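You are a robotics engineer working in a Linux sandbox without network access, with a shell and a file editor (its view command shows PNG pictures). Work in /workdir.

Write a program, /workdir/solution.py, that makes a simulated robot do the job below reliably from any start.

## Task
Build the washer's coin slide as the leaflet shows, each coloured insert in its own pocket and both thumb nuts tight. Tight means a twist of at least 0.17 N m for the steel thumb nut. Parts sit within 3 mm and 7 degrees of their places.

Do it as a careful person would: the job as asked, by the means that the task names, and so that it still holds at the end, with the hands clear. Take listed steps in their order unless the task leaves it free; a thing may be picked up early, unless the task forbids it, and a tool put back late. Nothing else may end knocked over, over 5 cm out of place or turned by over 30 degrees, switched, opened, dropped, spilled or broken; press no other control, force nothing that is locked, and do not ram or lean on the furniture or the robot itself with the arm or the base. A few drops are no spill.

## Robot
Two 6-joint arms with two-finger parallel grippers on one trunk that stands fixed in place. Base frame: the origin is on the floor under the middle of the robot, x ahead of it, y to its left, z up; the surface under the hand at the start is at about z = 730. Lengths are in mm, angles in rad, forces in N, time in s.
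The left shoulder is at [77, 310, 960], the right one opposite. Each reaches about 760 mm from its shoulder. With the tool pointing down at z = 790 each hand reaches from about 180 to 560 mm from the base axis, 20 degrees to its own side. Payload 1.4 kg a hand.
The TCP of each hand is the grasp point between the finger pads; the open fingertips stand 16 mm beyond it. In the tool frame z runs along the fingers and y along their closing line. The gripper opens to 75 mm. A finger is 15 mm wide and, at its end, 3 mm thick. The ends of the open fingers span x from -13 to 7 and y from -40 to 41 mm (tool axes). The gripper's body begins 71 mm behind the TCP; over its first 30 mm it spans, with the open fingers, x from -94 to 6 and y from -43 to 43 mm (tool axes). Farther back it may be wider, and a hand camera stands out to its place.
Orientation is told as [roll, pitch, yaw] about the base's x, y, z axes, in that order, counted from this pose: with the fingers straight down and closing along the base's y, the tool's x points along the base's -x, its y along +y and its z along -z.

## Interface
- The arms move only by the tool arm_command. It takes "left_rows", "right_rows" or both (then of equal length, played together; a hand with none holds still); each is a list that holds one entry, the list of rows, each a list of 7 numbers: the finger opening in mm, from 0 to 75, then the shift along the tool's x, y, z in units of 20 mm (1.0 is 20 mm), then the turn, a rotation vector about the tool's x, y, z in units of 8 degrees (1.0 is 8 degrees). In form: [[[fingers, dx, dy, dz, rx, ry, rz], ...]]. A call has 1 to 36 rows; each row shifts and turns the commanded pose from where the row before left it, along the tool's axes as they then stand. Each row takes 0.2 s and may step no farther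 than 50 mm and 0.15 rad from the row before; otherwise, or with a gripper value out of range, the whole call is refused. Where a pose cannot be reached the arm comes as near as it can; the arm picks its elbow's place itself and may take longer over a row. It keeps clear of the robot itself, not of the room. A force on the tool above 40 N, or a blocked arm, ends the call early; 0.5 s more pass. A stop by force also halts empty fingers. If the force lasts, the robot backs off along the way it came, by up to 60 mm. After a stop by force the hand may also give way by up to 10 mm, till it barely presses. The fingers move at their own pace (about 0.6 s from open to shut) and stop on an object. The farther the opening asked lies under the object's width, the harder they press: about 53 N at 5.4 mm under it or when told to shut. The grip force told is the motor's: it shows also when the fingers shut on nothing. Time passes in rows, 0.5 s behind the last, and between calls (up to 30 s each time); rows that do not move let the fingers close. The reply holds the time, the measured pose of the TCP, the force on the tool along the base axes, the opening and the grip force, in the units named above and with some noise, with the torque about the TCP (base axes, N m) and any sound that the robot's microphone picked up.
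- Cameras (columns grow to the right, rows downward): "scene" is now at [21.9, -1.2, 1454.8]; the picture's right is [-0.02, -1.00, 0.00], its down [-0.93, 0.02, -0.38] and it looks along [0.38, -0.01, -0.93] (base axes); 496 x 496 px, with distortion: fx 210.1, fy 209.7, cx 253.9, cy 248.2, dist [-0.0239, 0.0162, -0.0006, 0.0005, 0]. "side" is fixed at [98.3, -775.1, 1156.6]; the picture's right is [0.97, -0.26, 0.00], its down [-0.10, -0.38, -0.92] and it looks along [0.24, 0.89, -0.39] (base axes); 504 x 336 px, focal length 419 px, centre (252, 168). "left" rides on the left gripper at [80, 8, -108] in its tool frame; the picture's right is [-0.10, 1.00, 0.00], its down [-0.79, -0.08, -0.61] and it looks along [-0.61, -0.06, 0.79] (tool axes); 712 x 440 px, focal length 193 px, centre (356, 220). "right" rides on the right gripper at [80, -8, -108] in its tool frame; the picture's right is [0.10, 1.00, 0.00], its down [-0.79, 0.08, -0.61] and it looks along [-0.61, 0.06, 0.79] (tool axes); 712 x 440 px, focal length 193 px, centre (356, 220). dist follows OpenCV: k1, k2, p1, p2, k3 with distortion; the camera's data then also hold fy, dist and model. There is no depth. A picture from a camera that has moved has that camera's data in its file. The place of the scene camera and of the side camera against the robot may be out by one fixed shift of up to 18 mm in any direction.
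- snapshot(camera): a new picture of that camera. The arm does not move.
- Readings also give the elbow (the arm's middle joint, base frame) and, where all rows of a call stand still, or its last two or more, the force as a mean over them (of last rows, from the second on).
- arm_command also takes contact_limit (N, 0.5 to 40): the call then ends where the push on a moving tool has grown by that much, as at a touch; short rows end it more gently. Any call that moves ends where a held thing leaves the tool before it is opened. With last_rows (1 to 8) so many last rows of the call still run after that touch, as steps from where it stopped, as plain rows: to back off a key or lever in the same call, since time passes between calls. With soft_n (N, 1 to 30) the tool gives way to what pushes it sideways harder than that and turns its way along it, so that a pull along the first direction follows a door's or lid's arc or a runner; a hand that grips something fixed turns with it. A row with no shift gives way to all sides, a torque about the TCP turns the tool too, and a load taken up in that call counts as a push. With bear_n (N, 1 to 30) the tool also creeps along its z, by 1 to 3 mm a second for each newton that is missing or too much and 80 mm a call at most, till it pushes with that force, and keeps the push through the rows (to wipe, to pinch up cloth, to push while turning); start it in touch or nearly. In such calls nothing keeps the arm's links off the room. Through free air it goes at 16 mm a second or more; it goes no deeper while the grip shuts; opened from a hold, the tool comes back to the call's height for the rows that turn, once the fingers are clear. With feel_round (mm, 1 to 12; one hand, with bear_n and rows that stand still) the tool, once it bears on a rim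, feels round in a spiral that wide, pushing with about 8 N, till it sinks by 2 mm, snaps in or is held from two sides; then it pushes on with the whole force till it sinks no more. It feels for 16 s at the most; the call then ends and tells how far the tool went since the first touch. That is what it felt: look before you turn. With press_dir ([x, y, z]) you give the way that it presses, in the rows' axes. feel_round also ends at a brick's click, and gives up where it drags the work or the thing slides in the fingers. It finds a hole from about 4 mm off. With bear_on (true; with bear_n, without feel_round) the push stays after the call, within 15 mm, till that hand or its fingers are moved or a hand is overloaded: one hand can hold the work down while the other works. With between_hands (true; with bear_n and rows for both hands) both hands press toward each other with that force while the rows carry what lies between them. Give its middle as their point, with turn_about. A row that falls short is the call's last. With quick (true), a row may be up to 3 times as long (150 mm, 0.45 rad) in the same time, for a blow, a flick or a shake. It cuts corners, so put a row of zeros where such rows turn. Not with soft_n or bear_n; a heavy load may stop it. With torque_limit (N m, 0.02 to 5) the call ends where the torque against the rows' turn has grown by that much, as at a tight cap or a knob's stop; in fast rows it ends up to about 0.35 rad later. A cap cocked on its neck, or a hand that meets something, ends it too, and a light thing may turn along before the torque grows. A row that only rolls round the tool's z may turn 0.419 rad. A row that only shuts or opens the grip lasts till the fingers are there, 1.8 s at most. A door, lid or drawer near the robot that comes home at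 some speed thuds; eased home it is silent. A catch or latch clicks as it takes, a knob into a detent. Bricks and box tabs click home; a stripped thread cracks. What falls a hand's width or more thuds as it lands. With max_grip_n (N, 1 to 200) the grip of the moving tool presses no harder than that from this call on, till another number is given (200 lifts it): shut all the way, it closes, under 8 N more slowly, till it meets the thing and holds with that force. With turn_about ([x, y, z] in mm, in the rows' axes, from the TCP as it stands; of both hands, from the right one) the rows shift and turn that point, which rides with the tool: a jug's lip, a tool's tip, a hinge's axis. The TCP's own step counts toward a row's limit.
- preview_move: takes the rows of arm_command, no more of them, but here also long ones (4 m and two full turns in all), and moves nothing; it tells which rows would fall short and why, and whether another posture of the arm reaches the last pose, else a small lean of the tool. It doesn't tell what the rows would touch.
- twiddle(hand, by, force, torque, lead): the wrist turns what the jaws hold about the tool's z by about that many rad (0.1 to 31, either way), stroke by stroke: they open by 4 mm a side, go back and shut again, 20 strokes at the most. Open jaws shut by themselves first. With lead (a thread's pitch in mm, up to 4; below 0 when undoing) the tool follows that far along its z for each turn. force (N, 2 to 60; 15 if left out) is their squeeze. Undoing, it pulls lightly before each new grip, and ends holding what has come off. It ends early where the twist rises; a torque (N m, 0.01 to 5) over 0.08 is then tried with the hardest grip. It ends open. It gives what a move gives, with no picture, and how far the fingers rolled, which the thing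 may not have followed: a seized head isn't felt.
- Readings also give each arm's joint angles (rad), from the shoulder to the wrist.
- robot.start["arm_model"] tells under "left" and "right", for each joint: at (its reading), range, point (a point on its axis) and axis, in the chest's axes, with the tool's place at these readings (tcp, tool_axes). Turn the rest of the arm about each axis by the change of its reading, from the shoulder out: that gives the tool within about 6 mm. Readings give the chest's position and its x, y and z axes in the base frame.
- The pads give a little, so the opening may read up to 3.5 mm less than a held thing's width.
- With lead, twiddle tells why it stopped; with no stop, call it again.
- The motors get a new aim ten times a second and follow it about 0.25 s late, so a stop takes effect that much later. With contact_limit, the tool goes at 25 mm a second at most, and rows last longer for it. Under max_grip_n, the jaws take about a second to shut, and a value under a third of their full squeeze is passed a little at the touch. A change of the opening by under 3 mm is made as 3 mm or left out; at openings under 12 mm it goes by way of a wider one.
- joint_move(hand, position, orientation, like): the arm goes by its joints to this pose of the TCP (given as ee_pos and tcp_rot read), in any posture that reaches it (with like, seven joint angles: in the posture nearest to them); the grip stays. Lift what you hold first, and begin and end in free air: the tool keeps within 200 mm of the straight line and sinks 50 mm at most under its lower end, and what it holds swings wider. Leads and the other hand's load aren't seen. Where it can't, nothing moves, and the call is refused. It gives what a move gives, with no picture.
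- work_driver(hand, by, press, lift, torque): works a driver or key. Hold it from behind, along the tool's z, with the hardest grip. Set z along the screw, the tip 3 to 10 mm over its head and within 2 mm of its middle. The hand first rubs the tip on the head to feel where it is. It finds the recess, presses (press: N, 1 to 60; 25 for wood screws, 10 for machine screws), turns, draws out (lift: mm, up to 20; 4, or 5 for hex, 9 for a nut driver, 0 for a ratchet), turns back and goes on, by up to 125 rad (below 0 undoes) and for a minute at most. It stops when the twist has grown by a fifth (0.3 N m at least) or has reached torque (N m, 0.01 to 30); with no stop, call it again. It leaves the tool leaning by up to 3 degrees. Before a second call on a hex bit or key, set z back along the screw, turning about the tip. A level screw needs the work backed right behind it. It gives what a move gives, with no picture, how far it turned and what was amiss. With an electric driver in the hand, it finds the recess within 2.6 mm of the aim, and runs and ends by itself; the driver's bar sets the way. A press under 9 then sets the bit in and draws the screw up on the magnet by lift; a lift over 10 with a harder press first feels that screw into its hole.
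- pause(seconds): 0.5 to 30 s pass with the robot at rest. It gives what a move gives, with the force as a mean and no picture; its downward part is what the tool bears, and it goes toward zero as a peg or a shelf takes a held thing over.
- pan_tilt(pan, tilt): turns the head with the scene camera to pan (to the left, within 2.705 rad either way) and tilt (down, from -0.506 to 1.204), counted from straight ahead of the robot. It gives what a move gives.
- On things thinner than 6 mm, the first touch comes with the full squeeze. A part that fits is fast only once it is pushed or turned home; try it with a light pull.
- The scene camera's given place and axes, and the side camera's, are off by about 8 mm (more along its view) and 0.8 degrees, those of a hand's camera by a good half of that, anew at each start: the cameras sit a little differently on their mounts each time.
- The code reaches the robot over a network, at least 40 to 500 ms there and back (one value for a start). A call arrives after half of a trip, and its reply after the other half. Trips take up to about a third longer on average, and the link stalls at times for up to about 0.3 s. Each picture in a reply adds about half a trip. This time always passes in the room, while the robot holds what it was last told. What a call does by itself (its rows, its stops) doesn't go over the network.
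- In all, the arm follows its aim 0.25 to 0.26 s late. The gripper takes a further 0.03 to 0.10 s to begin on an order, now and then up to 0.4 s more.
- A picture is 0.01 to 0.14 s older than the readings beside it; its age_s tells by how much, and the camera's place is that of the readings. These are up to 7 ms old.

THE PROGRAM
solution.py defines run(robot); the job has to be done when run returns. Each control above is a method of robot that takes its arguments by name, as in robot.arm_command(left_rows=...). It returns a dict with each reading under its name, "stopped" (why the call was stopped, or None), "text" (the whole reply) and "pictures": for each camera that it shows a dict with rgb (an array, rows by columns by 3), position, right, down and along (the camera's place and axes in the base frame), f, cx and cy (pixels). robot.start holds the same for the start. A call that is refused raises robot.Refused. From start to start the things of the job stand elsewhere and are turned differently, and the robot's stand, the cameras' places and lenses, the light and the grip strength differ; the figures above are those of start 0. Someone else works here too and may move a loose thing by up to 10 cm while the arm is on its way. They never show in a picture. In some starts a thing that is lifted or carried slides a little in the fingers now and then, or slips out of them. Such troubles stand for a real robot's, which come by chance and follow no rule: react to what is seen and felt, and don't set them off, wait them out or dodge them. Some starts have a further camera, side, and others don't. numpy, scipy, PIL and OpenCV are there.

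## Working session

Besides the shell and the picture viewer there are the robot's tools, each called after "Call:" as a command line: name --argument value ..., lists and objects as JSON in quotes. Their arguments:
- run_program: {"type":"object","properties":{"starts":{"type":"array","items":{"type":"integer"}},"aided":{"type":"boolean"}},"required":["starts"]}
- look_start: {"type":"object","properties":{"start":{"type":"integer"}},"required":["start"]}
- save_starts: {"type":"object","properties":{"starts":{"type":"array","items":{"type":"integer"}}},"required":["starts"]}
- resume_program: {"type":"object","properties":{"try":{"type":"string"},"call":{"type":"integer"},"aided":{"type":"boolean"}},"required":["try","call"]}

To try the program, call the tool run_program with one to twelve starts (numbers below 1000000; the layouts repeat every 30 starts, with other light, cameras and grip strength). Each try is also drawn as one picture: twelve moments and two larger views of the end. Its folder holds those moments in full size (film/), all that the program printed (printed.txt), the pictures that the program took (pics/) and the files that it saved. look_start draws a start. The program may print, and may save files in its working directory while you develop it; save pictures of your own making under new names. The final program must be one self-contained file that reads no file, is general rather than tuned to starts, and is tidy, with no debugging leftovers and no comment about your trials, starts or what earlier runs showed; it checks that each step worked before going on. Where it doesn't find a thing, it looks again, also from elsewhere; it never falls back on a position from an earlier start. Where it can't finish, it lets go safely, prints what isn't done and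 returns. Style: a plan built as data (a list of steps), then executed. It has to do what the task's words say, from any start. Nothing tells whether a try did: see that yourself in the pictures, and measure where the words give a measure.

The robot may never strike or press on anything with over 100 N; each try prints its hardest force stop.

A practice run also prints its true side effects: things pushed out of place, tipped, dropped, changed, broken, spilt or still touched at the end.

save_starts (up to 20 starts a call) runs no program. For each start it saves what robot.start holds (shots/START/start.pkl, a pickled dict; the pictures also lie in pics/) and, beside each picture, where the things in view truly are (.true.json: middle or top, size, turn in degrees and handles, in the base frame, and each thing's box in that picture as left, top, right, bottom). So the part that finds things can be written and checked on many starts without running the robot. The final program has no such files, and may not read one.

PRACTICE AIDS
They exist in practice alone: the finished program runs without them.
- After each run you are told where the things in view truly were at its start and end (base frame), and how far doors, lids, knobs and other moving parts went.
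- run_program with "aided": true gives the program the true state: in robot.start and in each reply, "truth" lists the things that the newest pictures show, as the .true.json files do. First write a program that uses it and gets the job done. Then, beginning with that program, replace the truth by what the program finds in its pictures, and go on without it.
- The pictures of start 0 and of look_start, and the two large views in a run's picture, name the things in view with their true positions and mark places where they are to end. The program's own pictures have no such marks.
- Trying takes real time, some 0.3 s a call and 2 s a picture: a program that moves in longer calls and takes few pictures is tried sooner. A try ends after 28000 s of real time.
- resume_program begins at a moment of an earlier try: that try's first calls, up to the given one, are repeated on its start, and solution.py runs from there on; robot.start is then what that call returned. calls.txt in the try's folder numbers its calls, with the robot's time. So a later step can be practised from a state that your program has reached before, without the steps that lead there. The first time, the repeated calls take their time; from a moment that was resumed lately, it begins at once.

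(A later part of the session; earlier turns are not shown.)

```bash
cd /workdir && cat src/i_plan.py src/k_steps.py src/x_dev.py
```

```text
# ---------------------------------------------------------------- planning how to hold a part

PAD = np.array([[x, 0, z] for x, z in product(np.arange(-20, 6, 1.5), np.arange(15.3, -5, -1.5))
                if x > np.interp(-z, -FINGER[:, 0], FINGER[:, 1])])
TIP = 16.0
NARROW_GAP, WIDE_GAP = 3.2, 6.5
REGRASP_COST = 3.0
NUT_OPENING, NUT_SEAT, NUT_PITCH = 37.0, PILLAR_TOP + 6, 1.0


def spun_level(kind, T):
    """A round part's pose, spun about its own axis till its y axis is level."""
    return T @ pose(turn=rz(math.atan2(T[2, 1], T[2, 0]))) if kind.is_round and abs(T[2, 2]) < 0.995 else T


def posture_costs(arm, tools, opening, terrain):
    """How awkward each of the tool poses is for an arm and its camera; infinite where it can't get there."""
    (q, room), (q_above, room_above) = arm.model.reach(tools), arm.model.reach(pose(35 * UP) @ tools)
    room = np.min([room, room_above + 0.03, 1.4 - q[:, 0], 2.97 - q[:, 2]], 0)
    costs, good = np.full(len(tools), np.inf), room > 0.06
    camera = gripper_points(0, arm.hand)[len(gripper_points(0)):]
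    good[good] = terrain.depth(tools[good], camera) < 0
    good[good] = ~meets_body(arm.hand, forward(arm.hand, q[good]), opening, BODY_MARGIN + 1)
    costs[good] = (np.maximum(0.4 - room[good], 0) / 0.22) ** 2 + (terrain.depth(tools[good], camera, 1) > -4)
    costs[good] += meets_body(arm.hand, forward(arm.hand, q_above[good]), opening + 7, BODY_MARGIN + 5)
    for failed in arm.failures:
        offsets = inv(failed) @ tools
        costs += 2.0 * (np.linalg.norm(offsets[:, :3, 3], axis=1) < 30) * (np.trace(offsets, axis1=1, axis2=2) > 3.75)
    return costs


def square_grasps(kind):
    """Tool pose in the part's frame, width and cost of each way to hold a part with the pads flat on it."""
    found = {}
    for rank, (axis, block, aims) in enumerate(kind.grips):
        low, high = np.reshape(block, (3, 2)).T
        width, y = high[axis] - low[axis], np.eye(3)[axis]
        body = gripper_points(width + 1)[:, :3]
        for sign, angle, depth, k in product((1, -1), np.arange(48) * 7.5 * DEG, (0, 2, 4, 6.5), range(len(aims))):
            turn = np.column_stack([sign * np.cross(y, np.roll(y, 1)), sign * y, np.roll(y, 1)]) @ ry(angle)
            G = pose(aims[k] + (depth - TIP) * turn[:, 2], turn)
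            touch = apply(G, PAD)[np.all((apply(G, PAD) > low) & (apply(G, PAD) < high), 1)]
            key = min(np.round(kind.symmetries @ G + 1e-4, 1).reshape(-1, 16).tolist())
            if len(touch) > 11 and not kind.shape.holds(apply(G, body), 1).any():
                lever = np.cross(touch.mean(0) - [kind.balance, 0, 0], y)[2]
                cost = 22 / len(touch) + 0.5 * rank + (0.1 * kind.weight * abs(lever) if kind.weight else 0.15 * k)
                found.setdefault(tuple(key), (G, width, cost + 0.5 * (depth < 3 and kind.is_round)))
    return list(found.values())


def facing(kind, direction):
    """Normal, width and points to aim at, of the pair of faces that lies most nearly across a direction."""
    normals = np.diag(np.sign(direction))
    if kind.is_round:
        normals[1] = unit(direction * [1, 1, 0])
    axis, block, aims = max(kind.grips, key=lambda grip: normals[grip[0]] @ direction)
    return normals[axis], block[2 * axis + 1] - block[2 * axis], aims


def askew_grasps(part):
    """Like square grasps, but the pads meet the part at a slant: good enough to get it out of a corner."""
    found = []
    for turn in Rotation.random(40000, random_state=0).as_matrix():
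        if turn[2, 2] < -0.5 and abs(turn[2, 1]) < 0.55:
            turn = part.T[:3, :3].T @ turn
            normal, _, aims = facing(part.kind, turn[:, 1])
            if normal @ turn[:, 1] > 0.86:
                G = pose(aims[0] + (3 - TIP) * turn[:, 2], turn)
                near = apply(inv(G), part.kind.points)
                width = 2 * math.ceil(np.abs(near[(np.abs(near[:, 0] + 6) < 16) & (near[:, 2] < TIP + 2), 1]).max())
                found.append((G, width, 30 * (1 - normal @ turn[:, 1])))
    return found


class Grasps:
    """A table of ways to hold a part, each with its variants under the part's symmetries."""

    def __init__(self, grasps, symmetries, square=True):
        poses, self.widths, self.costs = (np.array(x) for x in zip(*grasps))
        self.variants, self.square = symmetries[:, None] @ poses, square


@lru_cache(maxsize=None)
def grasps_of(kind):
    return Grasps(square_grasps(kind), kind.symmetries)


class Station:
    """A pose T at which a part is taken or let go of, and the cost of going on from there.

    For each arm and grasp it has the cost, the variant to use and the gap to open beside the part."""

    def __init__(self, grasps, T, arms, terrain, onward=0.0, final=False):
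        self.grasps, self.T, self.arms, self.onward, self.final = grasps, T, arms, onward, final
        variants, widths = grasps.variants.reshape(-1, 4, 4), np.tile(grasps.widths, len(grasps.variants))
        slant, down = variants[:, :3, 1] @ T[2, :3], variants[:, :3, 2] @ -T[2, :3]
        costs, gaps = np.full((len(arms), len(variants)), np.inf, np.float32), np.full(len(variants), NARROW_GAP)
        for width in np.unique(grasps.widths):
            k = np.flatnonzero((widths == width) & (down > 0.2) & (np.abs(slant) < 0.55))
            k = k[terrain.depth(T @ variants[k], gripper_points(width)[::9]) < 0]
            postures = np.array([posture_costs(arm, T @ variants[k], width + 2 * NARROW_GAP, terrain) for arm in arms])
            k, postures = k[postures.min(0) < 9], postures[:, postures.min(0) < 9]
            tools = T @ variants[k]
            tight = np.maximum(*(terrain.depth(tools, gripper_points(width + 2 * gap)) for gap in (0.5, NARROW_GAP)))
            cramped = [terrain.depth(tools, gripper_points(width + 2 * gap), 1) > 0 for gap in (NARROW_GAP, WIDE_GAP)]
            gaps[k] = np.where(cramped[1], NARROW_GAP, WIDE_GAP)
            postures += 1.2 * (1 - down[k]) + 6 * slant[k] ** 2 + 0.35 * (np.sum(cramped, 0) + np.maximum(tight + 2, 0))
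            costs[:, k] = np.where(tight < 0, postures, np.inf)
        costs, gaps = costs.reshape(len(arms), len(grasps.variants), -1), gaps.reshape(len(grasps.variants), -1)
        self.costs, self.variants = costs.min(1), costs.argmin(1)
        self.gaps = np.take_along_axis(gaps, self.variants, 0)

    def tool(self, a, g):
        return self.T @ self.grasps.variants[self.variants[a, g], g]


class Move:
    """One pick and place: which arm, how it holds the part, and where it lets go of it."""

    def __init__(self, part, start, ends):
        totals = start.costs + start.grasps.costs + np.array([end.costs + end.onward for end in ends])
        e, a, g = np.unravel_index(totals.argmin(), totals.shape)
        self.part, self.arm, self.cost, self.final = part, start.arms[a], totals.min(), ends[e].final
        self.grasp, self.width, self.square = inv(part.T) @ start.tool(a, g), start.grasps.widths[g], start.grasps.square
        self.target, self.gaps = ends[e].tool(a, g) @ inv(self.grasp), (start.gaps[a, g], ends[e].gaps[a, g])


def free_places(kind, terrain, count):
    """Poses in which a part can be set down on the bare board, well clear of other things."""
    ground = raised(np.array(list(product(np.arange(-205, 90, 17), np.arange(-330, 290, 17)))), 0)
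    places = []
    for rest, headings in kind.rests[:3]:
        for heading in np.arange(16 if headings else 1) * math.pi / 8:
            T = pose(turn=rz(heading) @ rest) @ pose(-kind.middle)
            T[2, 3] -= apply(T, kind.points)[:, 2].min()
            under = cells(apply(T, kind.points[::3]) + ground[:, None])
            free = (terrain.levels[2][under].max(1) < 0.1) & (terrain.supports[under].min(1) > -0.1)
            places += [spun_level(kind, pose(point) @ T) for point in ground[free]]
    return [places[k] for k in RANDOM.permutation(len(places))[:count]]


def plan_move(part, goals, arms, terrain, final=True):
    """The first move of the cheapest way to bring a part to one of the (pose, cost) goals.

    Where no one grasp serves at both ends, the way leads over places on the board."""
    kind, grasps = part.kind, grasps_of(part.kind)
    start = Station(grasps, spun_level(kind, part.T), arms, terrain)
    ends = [Station(grasps, T, arms, terrain, cost, final) for T, cost in goals]
    move = Move(part, start, ends)
    if move.cost <= start.costs.min() + min(end.costs.min() + end.onward for end in ends) + REGRASP_COST:
        return move
    places = free_places(kind, terrain, 300) + [part.T @ turn for turn in kind.lookalikes if kind.weight]
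    stops = [Station(grasps, T, arms, terrain, np.inf) for T in places]
    for _ in range(3):
        onward = np.min([end.costs + end.onward for end in ends + stops], 0)
        for stop in stops:
            stop.onward = (stop.costs + grasps.costs + onward).min() + REGRASP_COST
    return Move(part, start, ends + stops)


def plan_escape(part, arms, terrain):
    """A move that only lifts a part out of a corner."""
    start = Station(Grasps(askew_grasps(part), HOME[None], False), part.T, arms, terrain)
    return Move(part, start, [start])


def plan_rest(arm, terrain):
    """The move that sets down what an arm holds."""
    part = arm.held
    grasps = Grasps([(inv(arm.carried()), round(arm.width), 0)], part.kind.symmetries, False)
    start = Station(grasps, part.T, [arm], terrain)
    start.costs[:] = start.variants[:] = 0
    places = [(part.origin, 0 if part.kind.weight else 5)] + [(T, 0) for T in free_places(part.kind, terrain, 150)]
    return Move(part, start, [Station(grasps, pose(lift * UP) @ T, [arm], terrain, cost + lift / 2)
                              for T, cost in places for lift in (0, 6)])


def plan_strokes(nut, arms, terrain):
    """The arm to turn a nut with, the tool's pose against the nut as each stroke begins, and the stroke's angle.

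    The first of the arms is preferred."""
    step, options = 5 * DEG, []
    for (rank, arm), tilt in product(enumerate(arms), np.arange(-0.3, 1.0, 0.15)):
        grasps = np.array([pose(11 * UP, tool_turn(-k * step, tilt)) @ pose([2, 0, -11]) for k in range(72)])
        tools = pose([*nut.T[:2, 3], NUT_SEAT]) @ grasps
        worst = posture_costs(arm, tools, NUT_OPENING, terrain)
        worst += 0.5 * (terrain.depth(tools, gripper_points(NUT_OPENING), 1) > 0)
        worst[terrain.depth(tools, gripper_points(NUT_OPENING)) > 0] = np.inf
        for count in range(1, 41):
            worst = np.maximum(worst, np.roll(worst, -1))
            cost = 40 / count + worst.min() + 0.3 * rank + 0.3 * abs(tilt - 0.2)
            options.append((cost, arm, grasps[worst.argmin()], count * step))
    cost, *best = min(options, key=lambda option: option[0])
    if not np.isfinite(cost):
        raise Unfinished("neither hand has room to turn the thumb nut")
    return best


# ---------------------------------------------------------------- the job, as the leaflet shows it

class Step:
    """A part and its place, in the work frame or on a part built in before.

    It meets its seat when it is entry mm above it, and may be let go of up to drop mm above.
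    With a torque (N m), it is then screwed down."""

    def __init__(self, kind, place, entry, drop, turn=UPRIGHT, on=None, torque=0.0):
        self.kind, self.entry, self.drop, self.on, self.torque = kind, entry, drop, on, torque
        self.place = pose(place, turn)

    def goal(self, parts):
        for part in parts:
            if part.built_in and part.kind is self.on:
                return levelled(part.kind, part.T) @ self.place
        return self.place

    def goals(self, parts):
        """Poses at which the part may be let go of, each with its cost."""
        return [(pose(height * UP) @ spun_level(self.kind, self.goal(parts)), height / 8)
                for height in np.linspace(0, self.drop, 4 if self.drop else 1)]

    def seats(self, parts):
        """Poses at which the part counts as placed; a nut may be anywhere along its thread."""
        return [pose(-depth * UP) @ self.goal(parts) for depth in ((0, 3, 6) if self.torque else (0,))]

    def holds(self, part, parts):
        return any(is_at(part, seat) for seat in self.seats(parts))


POCKET_FLOOR = 3.0
POCKETS = [(7, 19, BLACK), (53, 19, YELLOW), (7, 0, BLUE), (53, 0, GREEN), (7, -19, YELLOW), (53, -19, BLACK)]
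INNER_STEPS = [*(Step(ROLLER, (x, y, FLOOR_Z), 25, 15) for x, y in PINS),
               Step(CARRIER, (0, -56.5, FLOOR_Z), 18, 5.5, rz(-QUARTER)),
               Step(RATCHET, (-41, 0, POCKET_FLOOR), 10, 4, on=CARRIER),
               *(Step(SPRING, (x, 69 + 21.5, FLOOR_Z + 7.5), 13, 3, ON_FACE) for x in (19.1, -19.1)),
               *(Step(kind, (x, y, POCKET_FLOOR), 10, 4, on=CARRIER) for x, y, kind in POCKETS)]
OUTER_STEPS = [Step(COVER, (0, 26, PILLAR_TOP), 17, 0, rz(-QUARTER)),
               *(Step(NUT, (x, y, STUD_TOP - 5.5), 5.5, 0, torque=0.17) for x, y in STUDS),
               Step(PLATE, (-13.1, 0, 10), 16, 6, on=COVER)]
PLAN = INNER_STEPS + OUTER_STEPS


import pickle, time
class Spy:
    """dev: wraps the robot and logs calls"""
    def __init__(s,r): s._r=r; s.start=r.start; s.Refused=r.Refused; s.calls=[]; s.truth=r.start.get('truth'); s.arms={}
    def __getattr__(s,n):
        f=getattr(s._r,n)
        def g(**kw):
            t=time.time(); r=f(**kw)
            if isinstance(r,dict):
                s.calls.append((n,kw,{k:v for k,v in r.items() if k not in('pictures','truth')},time.time()-t))
                if r.get('truth'): s.truth=r['truth']
                if r.get('stopped') or any('out of reach' in k for k in r): print('STOP',len(s.calls),n,r.get('stopped'),[(k,v) for k,v in r.items() if 'out of reach' in k])
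            return r
        return g
MOVES=[]
_send=Arm.send
def send(self,commands,**o):
    q0=self.q.copy();c0=self.command.copy();r=_send(self,commands,**o)
    MOVES.append(dict(hand=self.hand,q0=q0,c0=c0,cs=np.array(commands),q=self.q.copy(),ok=r,t=self.reply['t'],load=self.load,rd=self.reading.copy()));return r
Arm.send=send
NOTES=[];TILES=[];SPY=[]
def _zoomed(pic,bodies,p,size,n=200):
    T=pic.pose;d=np.array(p,float)-T[:3,3];D=np.linalg.norm(d);d/=D;r=unit(np.cross(d,[0,0,1.]));dn=np.cross(d,r)
    g=(np.arange(n)-n/2+.5)/n*size;X=T[:3,3]+D*d+g[None,:,None]*r+g[:,None,None]*dn
    im=np.ascontiguousarray(pick(pic.rgb,pic.project(X),cv2.INTER_CUBIC)[...,::-1])
    for k,(s,F) in enumerate(bodies):
        Y=apply(F,Outline(pic,s,F,[b for j,b in enumerate(bodies) if j!=k]).rows[:,:3])-T[:3,3]
        for a,b in np.c_[Y@r,Y@dn]/np.maximum(Y@d,1)[:,None]*D/size*n+n/2-.5:
            if 0<a<n and 0<b<n: cv2.circle(im,(int(a*8),int(b*8)),6,((255,0,255),(0,255,0))[k],-1,cv2.LINE_AA,3)
    return im
def _fmt(x):
    if isinstance(x,np.ndarray) and x.shape==(6,): return '[%.1f %.1f %.1f|%.1f %.1f %.1f]'%(*x[:3],*x[3:]/DEG)
    if isinstance(x,np.ndarray): return '['+' '.join(('%.2f' if np.abs(x).max()<9 else '%.0f')%v for v in x.ravel())+']'
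    if isinstance(x,(float,np.floating)): return '%.2f'%x
    return str(x)
def _add(t):
    NOTES.append(t);open('notes.txt','a').write(t+'\n')
def note(*w):
    w=list(w);extra=''
    if isinstance(w[-1],Part):
        part=w.pop();pics=w.pop()
        for p in pics:
            im=_zoomed(p,[part.body(),(FIXTURE,HOME)],part.middle(),part.kind.radius*2.2+30)
            cv2.putText(im,'%d %s'%(p.number,w[0]),(3,13),0,.45,(0,0,0),3);cv2.putText(im,'%d %s'%(p.number,w[0]),(3,13),0,.45,(0,255,255),1)
            TILES.append((p.number,w[0],cv2.imencode('.jpg',im,[1,92])[1]));extra+=' #%d(%.2f)'%(p.number,getattr(p,'fit',0))
            SEEN.append((w[0],p,part.kind.name,part.T.copy()))
        extra+=_truth(part)
        if pics: TRUTHS[pics[-1].number]=SPY[0].truth
    _add('%d '%len(SPY[0].calls)+' '.join(_fmt(x) for x in w)+extra)
SEEN=[];TRUTHS={}
_NAMES={'yellow coin insert':'yellow insert','black blank insert':'black insert','blue coin insert':'blue insert','green coin insert':'green insert'}
def _frame():
    th=SPY[0].start.get('truth')
    if not th: return None
    p=[t for t in th if t['name']=='price plate'][0];R=rz((p['yaw']+90)*DEG)
    return pose(np.r_[p['centre'][:2],740]-R@[*HOLDER,0],R)
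def _truth(part):
    B=_frame()
    if B is None: return ''
    c=[(np.linalg.norm(apply(inv(B),t['centre'])-part.middle()),k,t) for k,t in enumerate(SPY[0].truth) if _NAMES.get(t['name'],t['name'])==part.kind.name]
    if not c: return ''
    t=min(c)[2];return ' T'+'[%.0f %.0f %.1f]'%tuple(apply(inv(B),t['centre'])-part.middle())+' tilt%s'%t['tilt']
def dump(b):
    pics={p.number:p for _,p,_,_ in SEEN};pics.update({p.number:p for p in b.pictures})
    for p in pics.values(): p.__dict__.pop('hues',None);p.thin_edges=None
    def slim(p):
        d=dict(p.__dict__);d['rgb']=cv2.imencode('.jpg',p.rgb,[1,96,cv2.IMWRITE_JPEG_SAMPLING_FACTOR,cv2.IMWRITE_JPEG_SAMPLING_FACTOR_444])[1];d['free']=cv2.imencode('.png',p.free)[1];return d
    pickle.dump(dict(tiles=TILES,moves=MOVES,models=[a.model.__dict__ for a in b.arms],seen=[(w,p.number,k,T) for w,p,k,T in SEEN],pics={n:slim(p) for n,p in pics.items()},survey=[p.number for p in b.pictures],
        parts=[(p.kind.name,p.T,p.fit,bool(p.built_in)) for p in b.parts],obstacles=[T for _,T in b.obstacles],printed=b.printed,calls=[(n,r) for n,_,r,_ in SPY[0].calls],times=[c[3] for c in SPY[0].calls],truths=TRUTHS),open('log.pkl','wb'))
```

```bash
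cd /workdir && cat src/j_work.py
```

```text
# ---------------------------------------------------------------- handling parts

LIGHT_GRIP, GRIP, FIRM_GRIP = 12, 35, 60
RECOGNISED = 0.17
PROBES = 0.9 * np.array([[0, 0], [0, 0], [0, 0], [1, 0], [-1, 0], [0, 1], [0, -1], [2, 0], [-2, 0]])


def between_pads(kind, T, grasp, tool):
    """The pose that a part at T takes as the fingers close on it."""
    normal = facing(kind, grasp[:3, 1])[0]
    pivot = apply(T, kind.middle - normal * ((kind.middle - grasp[:3, 3]) @ normal))
    shift = tool[:3, 1] * ((tool[:3, 3] - pivot) @ tool[:3, 1])
    return nudged(T, np.r_[shift, np.cross(T[:3, :3] @ normal, tool[:3, 1])], pivot)


def surroundings(point, reach):
    x, y = point[:2]
    return max(x - reach, TABLE[0] - 5), x + reach, y - reach, y + reach


class Handler(Bench):
    """Picks parts up and puts them down, with the hand's camera watching each stage."""

    def look(self, arm):
        picture = arm.snapshot()
        self.localise(arm, picture)
        arm.model.trust(picture)
        return picture

    def closeup(self, part, pictures, colour_weight=0.0, terrain=BARE):
        """Colour counts for little here, as the gripper's shadow falls on the part."""
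        return Closeup(part.kind, pictures, part.middle(), 14, self.bodies(part), terrain, self.seats(part.kind), colour_weight)

    def inspect(self, part):
        """Looks at a part from near by and from several sides; tells whether it is there."""
        point, kind = part.middle(), part.kind
        points = point + np.array([[x, y, 4] for x, y in circle(0, 0, 0.6 * kind.radius, 4)])
        pictures = self.survey(self.arm_for(point), points, [], 3, 20 + 0.8 * kind.radius + max(point[2], 10))
        closeup = self.closeup(part, pictures, 0.15, self.terrain(part))
        found = max(closeup.rest(part.T), closeup.rest(closeup.home_in(part.T, 2.0)), closeup.search(), key=lambda p: p.fit)
        found = closeup.either_way(found)
        note("inspect", kind.name, part.fit, found.fit, found.middle() - part.middle(), part.T[2, :3], found.T[2, :3], pictures, found)
        if found.fit < RECOGNISED:
            self.phantoms.append((kind, point))
            return False
        part.T, part.doubt, part.fit = found.T, found.doubt, found.fit
        part.certain = part.inspected = True
        return True

    def refit(self, part, pictures, spread):
        """Brings a resting part's pose in line with new pictures."""
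        sliding = doubts(np.eye(3), [1, 1, 0.3], np.array([0.2, 0.2, 0.7]) / part.kind.radius)
        found = self.closeup(part, pictures).track(part.T, part.doubt + spread ** 2 * sliding, part.doubt + 12 * sliding)
        note("refit", part.kind.name, found.fit, found.middle() - part.middle(), pictures, found)
        if found.fit > RECOGNISED:
            part.T, part.doubt = found.T, found.doubt
        return found.fit

    def reach_for(self, move):
        """Brings the open fingers down beside a part; gives the height from which they came."""
        arm, part, gap = move.arm, move.part, move.gaps[0]
        self.use(arm)
        arm.recommand()
        arm.opening = min(move.width + 2 * gap, FULL_OPENING)
        terrain, tool = self.terrain(), part.T @ move.grasp
        rise = max(terrain.depth(tool[None], gripper_points(round(arm.opening), arm.hand), 2)[0], 0) + 7
        arm.travel(pose((rise + 8) * UP) @ tool, terrain, 7)
        if self.refit(part, [self.look(arm)], 1.5) < RECOGNISED / (1 + part.inspected):
            raise Mishap("the %s is not there" % part.kind.name)
        note("over", arm.miss(pose((rise + 8) * UP) @ part.T @ move.grasp, TIP * UP))
        tolerances = np.r_[1.3 + np.abs(tool[:2, 1]) * (gap - NARROW_GAP) / 4, 2.5, 0.03, 0.03, 0.03]
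        arm.line(pose(rise * UP) @ part.T @ move.grasp)
        arm.settle(pose(rise * UP) @ part.T @ move.grasp, TIP * UP, tolerances, 3)
        arm.line(pose(UP) @ part.T @ move.grasp, 6.0)
        tolerances[2] = 1.3
        for _ in range(4):
            self.refit(part, [self.look(arm)], 0.7)
            note("at", arm.miss(part.T @ move.grasp, TIP * UP))
            if np.abs(arm.miss(part.T @ move.grasp, TIP * UP) / tolerances).max() < 1.3:
                break
            arm.settle(part.T @ move.grasp, TIP * UP, tolerances, 2)
        if np.abs(arm.miss(part.T @ move.grasp, TIP * UP) / tolerances).max() > 3.5:
            raise Mishap("the fingers did not get down beside the " + part.kind.name)
        return rise

    def pick(self, move):
        arm, part, kind = move.arm, move.part, move.part.kind
        rise = self.reach_for(move)
        arm.grip(0, max_grip_n=FIRM_GRIP if kind.weight else GRIP)
        note("width", arm.width, move.width, arm.reply[arm.hand + "_grip_force"])
        if not facing(kind, move.grasp[:3, 1])[1] - 3.5 < arm.width < move.width + 2:
            raise Mishap("the fingers missed the " + kind.name)
        part.resting, part.origin, arm.held = False, part.T, part
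        part.in_view = inv(arm.tool() @ arm.model.mount) @ between_pads(kind, part.T, move.grasp, arm.tool())
        picture = self.look(arm)
        part.T = between_pads(kind, part.T, move.grasp, arm.tool())
        level = np.array([UP, arm.tool()[:3, 1], np.cross(UP, arm.tool()[:3, 1])]).T
        found = self.closeup(part, [picture]).align(part.T, doubts(level, [0.3, 0.4, 1.2], [0.006, 0.02, 0.006]))
        note("closed", found.fit, (found.middle() - part.middle()) @ level, twist_between(found.T, part.T, part.middle())[3:] @ level, [picture], found)
        part.in_view = inv(picture.pose) @ found.T
        arm.load = kind.weight, apply(arm.carried(), [kind.balance, 0, 6])
        goal = pose((rise + 12) * UP) @ arm.tool()
        arm.line(goal, 9.0, False)
        note("lifted", arm.miss(goal, TIP * UP))
        if arm.miss(goal, TIP * UP)[2] > rise + 8:
            arm.held, part.resting = None, True
            raise Mishap("the %s is stuck" % kind.name)

    def check_hold(self, move):
        """Looks where the hand is, and whether the held part has slid in the fingers."""
        arm, part = move.arm, move.part
        picture = self.look(arm)
        part.T, axes = picture.pose @ part.in_view, arm.tool()[:3, :3]
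        found = self.closeup(part, [picture]).track(part.T, doubts(axes, [0.15, 0.1, 0.15], [0.002, 0.004, 0.002]),
                                                    doubts(axes, [3, 0.3, 3], [0.006, 0.12, 0.006]))
        note("hold", found.fit, [picture], found)
        if apart(found, part.T) > 0.8:
            note("SLID", twist_between(found.T, part.T, part.middle()))
            part.T, part.in_view = found.T, inv(picture.pose) @ found.T
        slide = twist_between(arm.carried() @ move.grasp, HOME, TIP * UP)
        if move.square and (np.linalg.norm(slide[:3]) > 8 or np.linalg.norm(slide[3:]) > 14 * DEG):
            raise Mishap("the %s slid too far in the fingers" % part.kind.name)

    def lower(self, move, seat, entry):
        """Carries the held part over its seat, which it meets entry mm before it is home, and feels it in."""
        arm, kind = move.arm, move.part.kind
        depth = move.target[2, 3] - seat[2, 3]
        lowest = kind.middle + seat[2, :3] * (apply(seat, kind.points)[:, 2].min() - apply(seat, kind.middle)[2])
        across, offset = (seat @ move.grasp)[:3, 1] * [1, 1, 0], np.zeros(3)

        def aim(height):
            return pose(offset + height * UP) @ seat @ inv(arm.carried()), apply(arm.carried(), lowest)

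        arm.travel(aim(entry + 25)[0], self.terrain(), 7 + kind.radius / 8)
        self.check_hold(move)
        note("arrive", arm.miss(*aim(entry + 25)))
        arm.line(aim(entry + 6)[0], 6.0)
        tolerances = np.r_[0.5, 0.5, 1.5, 0.02, 0.02, min(0.02, 0.8 / kind.radius)]
        tolerances *= 1 if entry else np.array([6, 6, 1, 1.5, 1.5, 4])
        for ahead, aside in PROBES:
            offset = ahead * np.cross(UP, across) + aside * across
            for _ in range(5):
                self.check_hold(move)
                note("hover", arm.miss(*aim(entry + 4)))
                if np.abs(arm.miss(*aim(entry + 4)) / tolerances).max() < 1.3:
                    break
                arm.settle(*aim(entry + 4), tolerances, 3)
            arm.nudge(*aim(max(entry - 7, depth - 1.5)), tolerances, False)
            self.check_hold(move)
            note("down", arm.miss(*aim(entry)))
            if arm.miss(*aim(entry))[2] > (min(3, entry - depth - 1) if entry else -1.5):
                break
            arm.nudge(*aim(entry + 4), tolerances, False)
        else:
            raise Mishap("the %s did not go in" % kind.name)
        if entry - 7 > depth or kind.weight:
            arm.load = NO_LOAD
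            arm.line(aim(depth - 1)[0], 5.0, False)
            self.check_hold(move)
            note("seated", arm.miss(*aim(depth)))

    def let_go(self, arm, opening):
        """Opens the fingers and lifts them clear."""
        arm.held, arm.load = None, NO_LOAD
        arm.grip(min(opening, FULL_OPENING))
        rise = max(self.terrain().depth(arm.tool()[None], arm.points(), 1)[0], 5) + 15
        arm.line(pose(rise * UP) @ arm.tool(), 8.0, False)

    def put(self, move, step=None):
        arm, part, middle = move.arm, move.part, move.part.kind.middle
        seat = move.target
        if move.final:
            seat = pose((apply(step.goal(self.parts), middle) - apply(seat, middle)) * UP) @ seat
        self.lower(move, seat, step.entry if move.final else 0)
        part.resting, part.T, part.doubt = True, seat, doubts(np.eye(3), [1, 1, 1.5], [0.02] * 3)
        self.let_go(arm, move.width + 2 * move.gaps[1])
        part.fit = self.refit(part, [self.look(arm)], 1.0)
        turned_over = part.kind.lookalikes and part.origin[2, :3] @ seat[2, :3] < 0.8
        part.certain = part.fit > 0.25 and is_at(part, seat) and not turned_over
        note("placed", twist_between(part.T, seat, part.middle()))

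    def free_hand(self, arm):
        """Sets down what the hand still holds, and opens it."""
        if arm.held:
            arm.grip(0)
        try:
            if arm.held and arm.width > 2:
                move = plan_rest(arm, self.terrain())
                note("REST", move.cost, move.target[:3, 3])
                if np.isfinite(move.cost):
                    return self.put(move)
                arm.line(pose(self.terrain().depth(arm.tool()[None], arm.points())[0] * UP) @ arm.tool(), 6.0, False)
        except Mishap:
            pass
        if arm.held:
            arm.held.T = arm.tool() @ arm.carried()
        self.let_go(arm, max(arm.opening, arm.width + 2 * NARROW_GAP))

    def find_again(self, part):
        """Looks for a part where it was last, and then all around there."""
        if not (part.resting and self.inspect(part)):
            self.parts.remove(part)
            self.search_region(surroundings(part.middle(), 115 + part.kind.radius))


# ---------------------------------------------------------------- screwing a nut down

FRICTION_TORQUE = 0.14


class Screwing:
    """Turns a nut down its stud stroke by stroke: first with a light grip, and near its seat firmly and slowly."""

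    def __init__(self, handler, nut):
        arms = sorted(handler.arms, key=lambda arm: arm is not handler.active)
        self.handler, self.nut, self.axis, self.bias = handler, nut, nut.middle(), np.zeros(3)
        self.arm, self.grasp, self.angle = plan_strokes(nut, arms, handler.terrain(nut))
        note("STROKES", self.arm.hand, self.angle / DEG, self.grasp[2, :3])
        self.unseen = 0

    def gap(self):
        return self.nut.T[2, 3] - NUT_SEAT

    def sight(self):
        """Sees how far down its stud the nut is."""
        nut, picture = self.nut, self.handler.look(self.arm)
        closeup, doubt = self.handler.closeup(nut, [picture]), doubts(np.eye(3), [0.3, 0.3, 1], [0.01] * 3)
        found = max((closeup.align(pose([*self.axis[:2], z]), doubt, 1.2) for z in np.arange(NUT_SEAT, STUD_TOP, 1.2)),
                    key=lambda p: p.fit)
        note("nut", found.fit, found.T[:3, 3] - [*nut.T[:2, 3], 52], [picture], found)
        self.unseen = 0 if found.fit > 0.2 else self.unseen + 1
        if self.unseen > 2:
            raise Mishap("the nut is not on its stud")
        if not self.unseen:
            nut.T = pose([*self.axis[:2], found.T[2, 3]])

    def approach(self):
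        arm = self.arm
        self.handler.use(arm)
        arm.recommand()
        arm.opening = NUT_OPENING
        arm.travel(pose(25 * UP) @ self.nut.T @ self.grasp, self.handler.terrain(), 7)
        self.sight()
        arm.line(self.nut.T @ self.grasp)

    def turn(self, start, angle, pace, **options):
        """Turns the nut from a pose of the tool; tells whether it went all the way."""
        sunk = min(NUT_PITCH * angle / (2 * math.pi), self.gap())
        end = nudged(start, np.r_[-max(sunk, 0) * UP, -angle * UP], self.axis)
        done = self.arm.swing(end, self.axis, -angle, pace, **options)
        self.nut.T = pose(-sunk * done * UP) @ self.nut.T
        note("stroke", done, self.arm.reply[self.arm.hand + "_grip_force"], self.arm.width, self.twist(), self.arm.miss(end, TIP * UP))
        if self.arm.width < 15:
            raise Mishap("the nut is not between the fingers")
        return done

    def stroke(self, force, pace, **options):
        """Grips the nut, turns it and comes back open; tells whether it turned freely."""
        arm = self.arm
        arm.settle(self.nut.T @ self.grasp, TIP * UP, np.array([3, 3, 3, 0.06, 0.06, 0.2]), 2)
        start = self.nut.T @ self.grasp
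        free = self.turn(start, self.angle, pace, grip=0, max_grip_n=force, **options) and self.twist() < FRICTION_TORQUE
        if not free:
            arm.grip(NUT_OPENING)
        turned = wrap(-twist_between(arm.tool(), start, self.axis)[5] - self.angle / 2) + self.angle / 2
        arm.swing(pose(self.bias) @ self.nut.T @ self.grasp, self.axis, turned, 46.0, grip=NUT_OPENING)
        miss = arm.miss(self.nut.T @ self.grasp, TIP * UP)
        note("back", miss)
        self.bias = np.clip(self.bias + 0.5 * miss[:3], -8, 8)
        return free

    def twist(self):
        return self.arm.reply[self.arm.hand + "_ft_torque"][2]

    def pull_tight(self, torque):
        """Winds the wrist up against the nut, a few degrees at a time; tells whether the nut took the torque."""
        arm, turned = self.arm, 0.0
        arm.settle(self.nut.T @ self.grasp, TIP * UP, np.array([1.5, 1.5, 1.5, 0.04, 0.04, 0.2]), 3)
        arm.grip(0, max_grip_n=FIRM_GRIP)
        start = arm.tool()
        for angle in np.minimum(np.arange(4, 16), 9) * DEG:
            self.turn(arm.tool(), angle, 5.0)
            turned = -twist_between(arm.tool(), start, self.axis)[5]
            tight = self.twist() > torque + FRICTION_TORQUE
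            if tight or turned + 2 * angle > self.angle:
                break
        arm.follow([arm.q], 8.0)
        arm.swing(self.nut.T @ self.grasp, self.axis, turned, 20.0, grip=NUT_OPENING)
        return tight

    def tighten(self, torque):
        self.approach()
        for count in range(int(14 * 2 * math.pi / self.angle)):
            if self.gap() > 0.7:
                free = self.stroke(LIGHT_GRIP, 46.0)
            else:
                free = self.stroke(FIRM_GRIP, 20.0, torque_limit=torque)
            if not free or count % 3 == 2:
                self.sight()
            if not free and self.gap() < 1.5 and self.pull_tight(torque):
                return self.handler.let_go(self.arm, NUT_OPENING)
        raise Mishap("the nut did not come tight")


# ---------------------------------------------------------------- carrying out steps

class Builder(Handler):
    """Brings each part to its place, by as many moves as it takes."""

    def choose(self, step):
        """The loose part for a step: one that is there already, else the one that is easiest to take."""
        for bounds in (SCATTER, NEAR_TABLE, SCATTER, None):
            parts = [part for part in self.loose() if part.kind is step.kind]
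            if parts:
                return max(parts, key=lambda p: 2 * step.holds(p, self.parts) + abs(p.T[2, 2]) + p.fit)
            if bounds:
                self.search_region(bounds)
        raise Unfinished("no loose %s is to be seen" % step.kind.name)

    def next_move(self, part, step):
        """A move of the part toward its place or, if there is none, of a loose part that is in the way."""
        goals = step.goals(self.parts)
        move = plan_move(part, goals, self.arms, self.terrain(part))
        if np.isfinite(move.cost):
            return move

        def distance(point):
            return min(np.linalg.norm(point - apply(T, part.kind.middle)) for T in (part.T, goals[0][0]))

        def aside(other):
            terrain = self.terrain(other)
            places = [T for T in free_places(other.kind, terrain, 100) if distance(T[:3, 3]) > 110]
            return plan_move(other, [(T, 1 - T[2, 2]) for T in places], self.arms, terrain, False)

        others = [p for p in self.loose() if p is not part and not p.kind.weight and distance(p.middle()) < 90]
        others.sort(key=lambda p: distance(p.middle()))
        blocking = (p for p in others if np.isfinite(plan_move(part, goals, self.arms, self.terrain(part, p)).cost))
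        for move in itertools.chain(map(aside, blocking), [plan_escape(part, self.arms, self.terrain(part))],
                                    map(aside, others)):
            if np.isfinite(move.cost):
                return move
        raise Mishap("there is no way to take the " + part.kind.name)

    def make(self, move, step):
        arm, tool = move.arm, move.part.T @ move.grasp
        note("MOVE", move.part.kind.name, arm.hand, move.part.middle(), move.final, move.square, move.cost, move.width, tool[2, :3], (move.target @ move.grasp)[2, :3])
        self.pick(move)
        if move.square:
            self.put(move, step)
        else:
            self.check_hold(move)
            self.free_hand(arm)

    def carry_out(self, step):
        for _ in range(16):
            part = self.choose(step)
            try:
                if not (part.certain and part.resting):
                    self.find_again(part)
                elif step.holds(part, self.parts):
                    if step.torque:
                        part.T = pose([*step.place[:2, 3], part.T[2, 3]])
                        Screwing(self, part).tighten(step.torque)
                    part.built_in = step
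                    return
                else:
                    move = self.next_move(part, step)
                    part = move.part
                    self.make(move, step)
            except Mishap as mishap:
                note("MISHAP", mishap)
                self.active.failures.append(self.active.tool())
                self.free_hand(self.active)
                self.find_again(part)
        raise Unfinished("the %s would not go to its place" % step.kind.name)

    def review(self, steps):
        """Looks over the parts that the steps built in; those that are not in place count as loose again."""
        parts = [part for part in self.parts if part.built_in in steps]
        points = np.array([part.middle() + 8 * UP for part in parts])
        pictures = self.survey(self.arm_for(points.mean(0)), points, [], 3, 120)
        for part in parts:
            part.doubt = doubts(np.eye(3), [0.5] * 3, [0.01] * 3)
            part.certain = self.refit(part, pictures, 0.5) > RECOGNISED
        for part in parts:
            if not (part.certain and part.built_in.holds(part, self.parts)):
                part.built_in, part.certain = None, False

    def complete(self, steps):
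        for _ in range(3):
            for step in self.undone(steps):
                self.carry_out(step)
            self.review(steps)
            if not self.undone(steps):
                return
        for step in self.undone(steps):
            self.carry_out(step)
```

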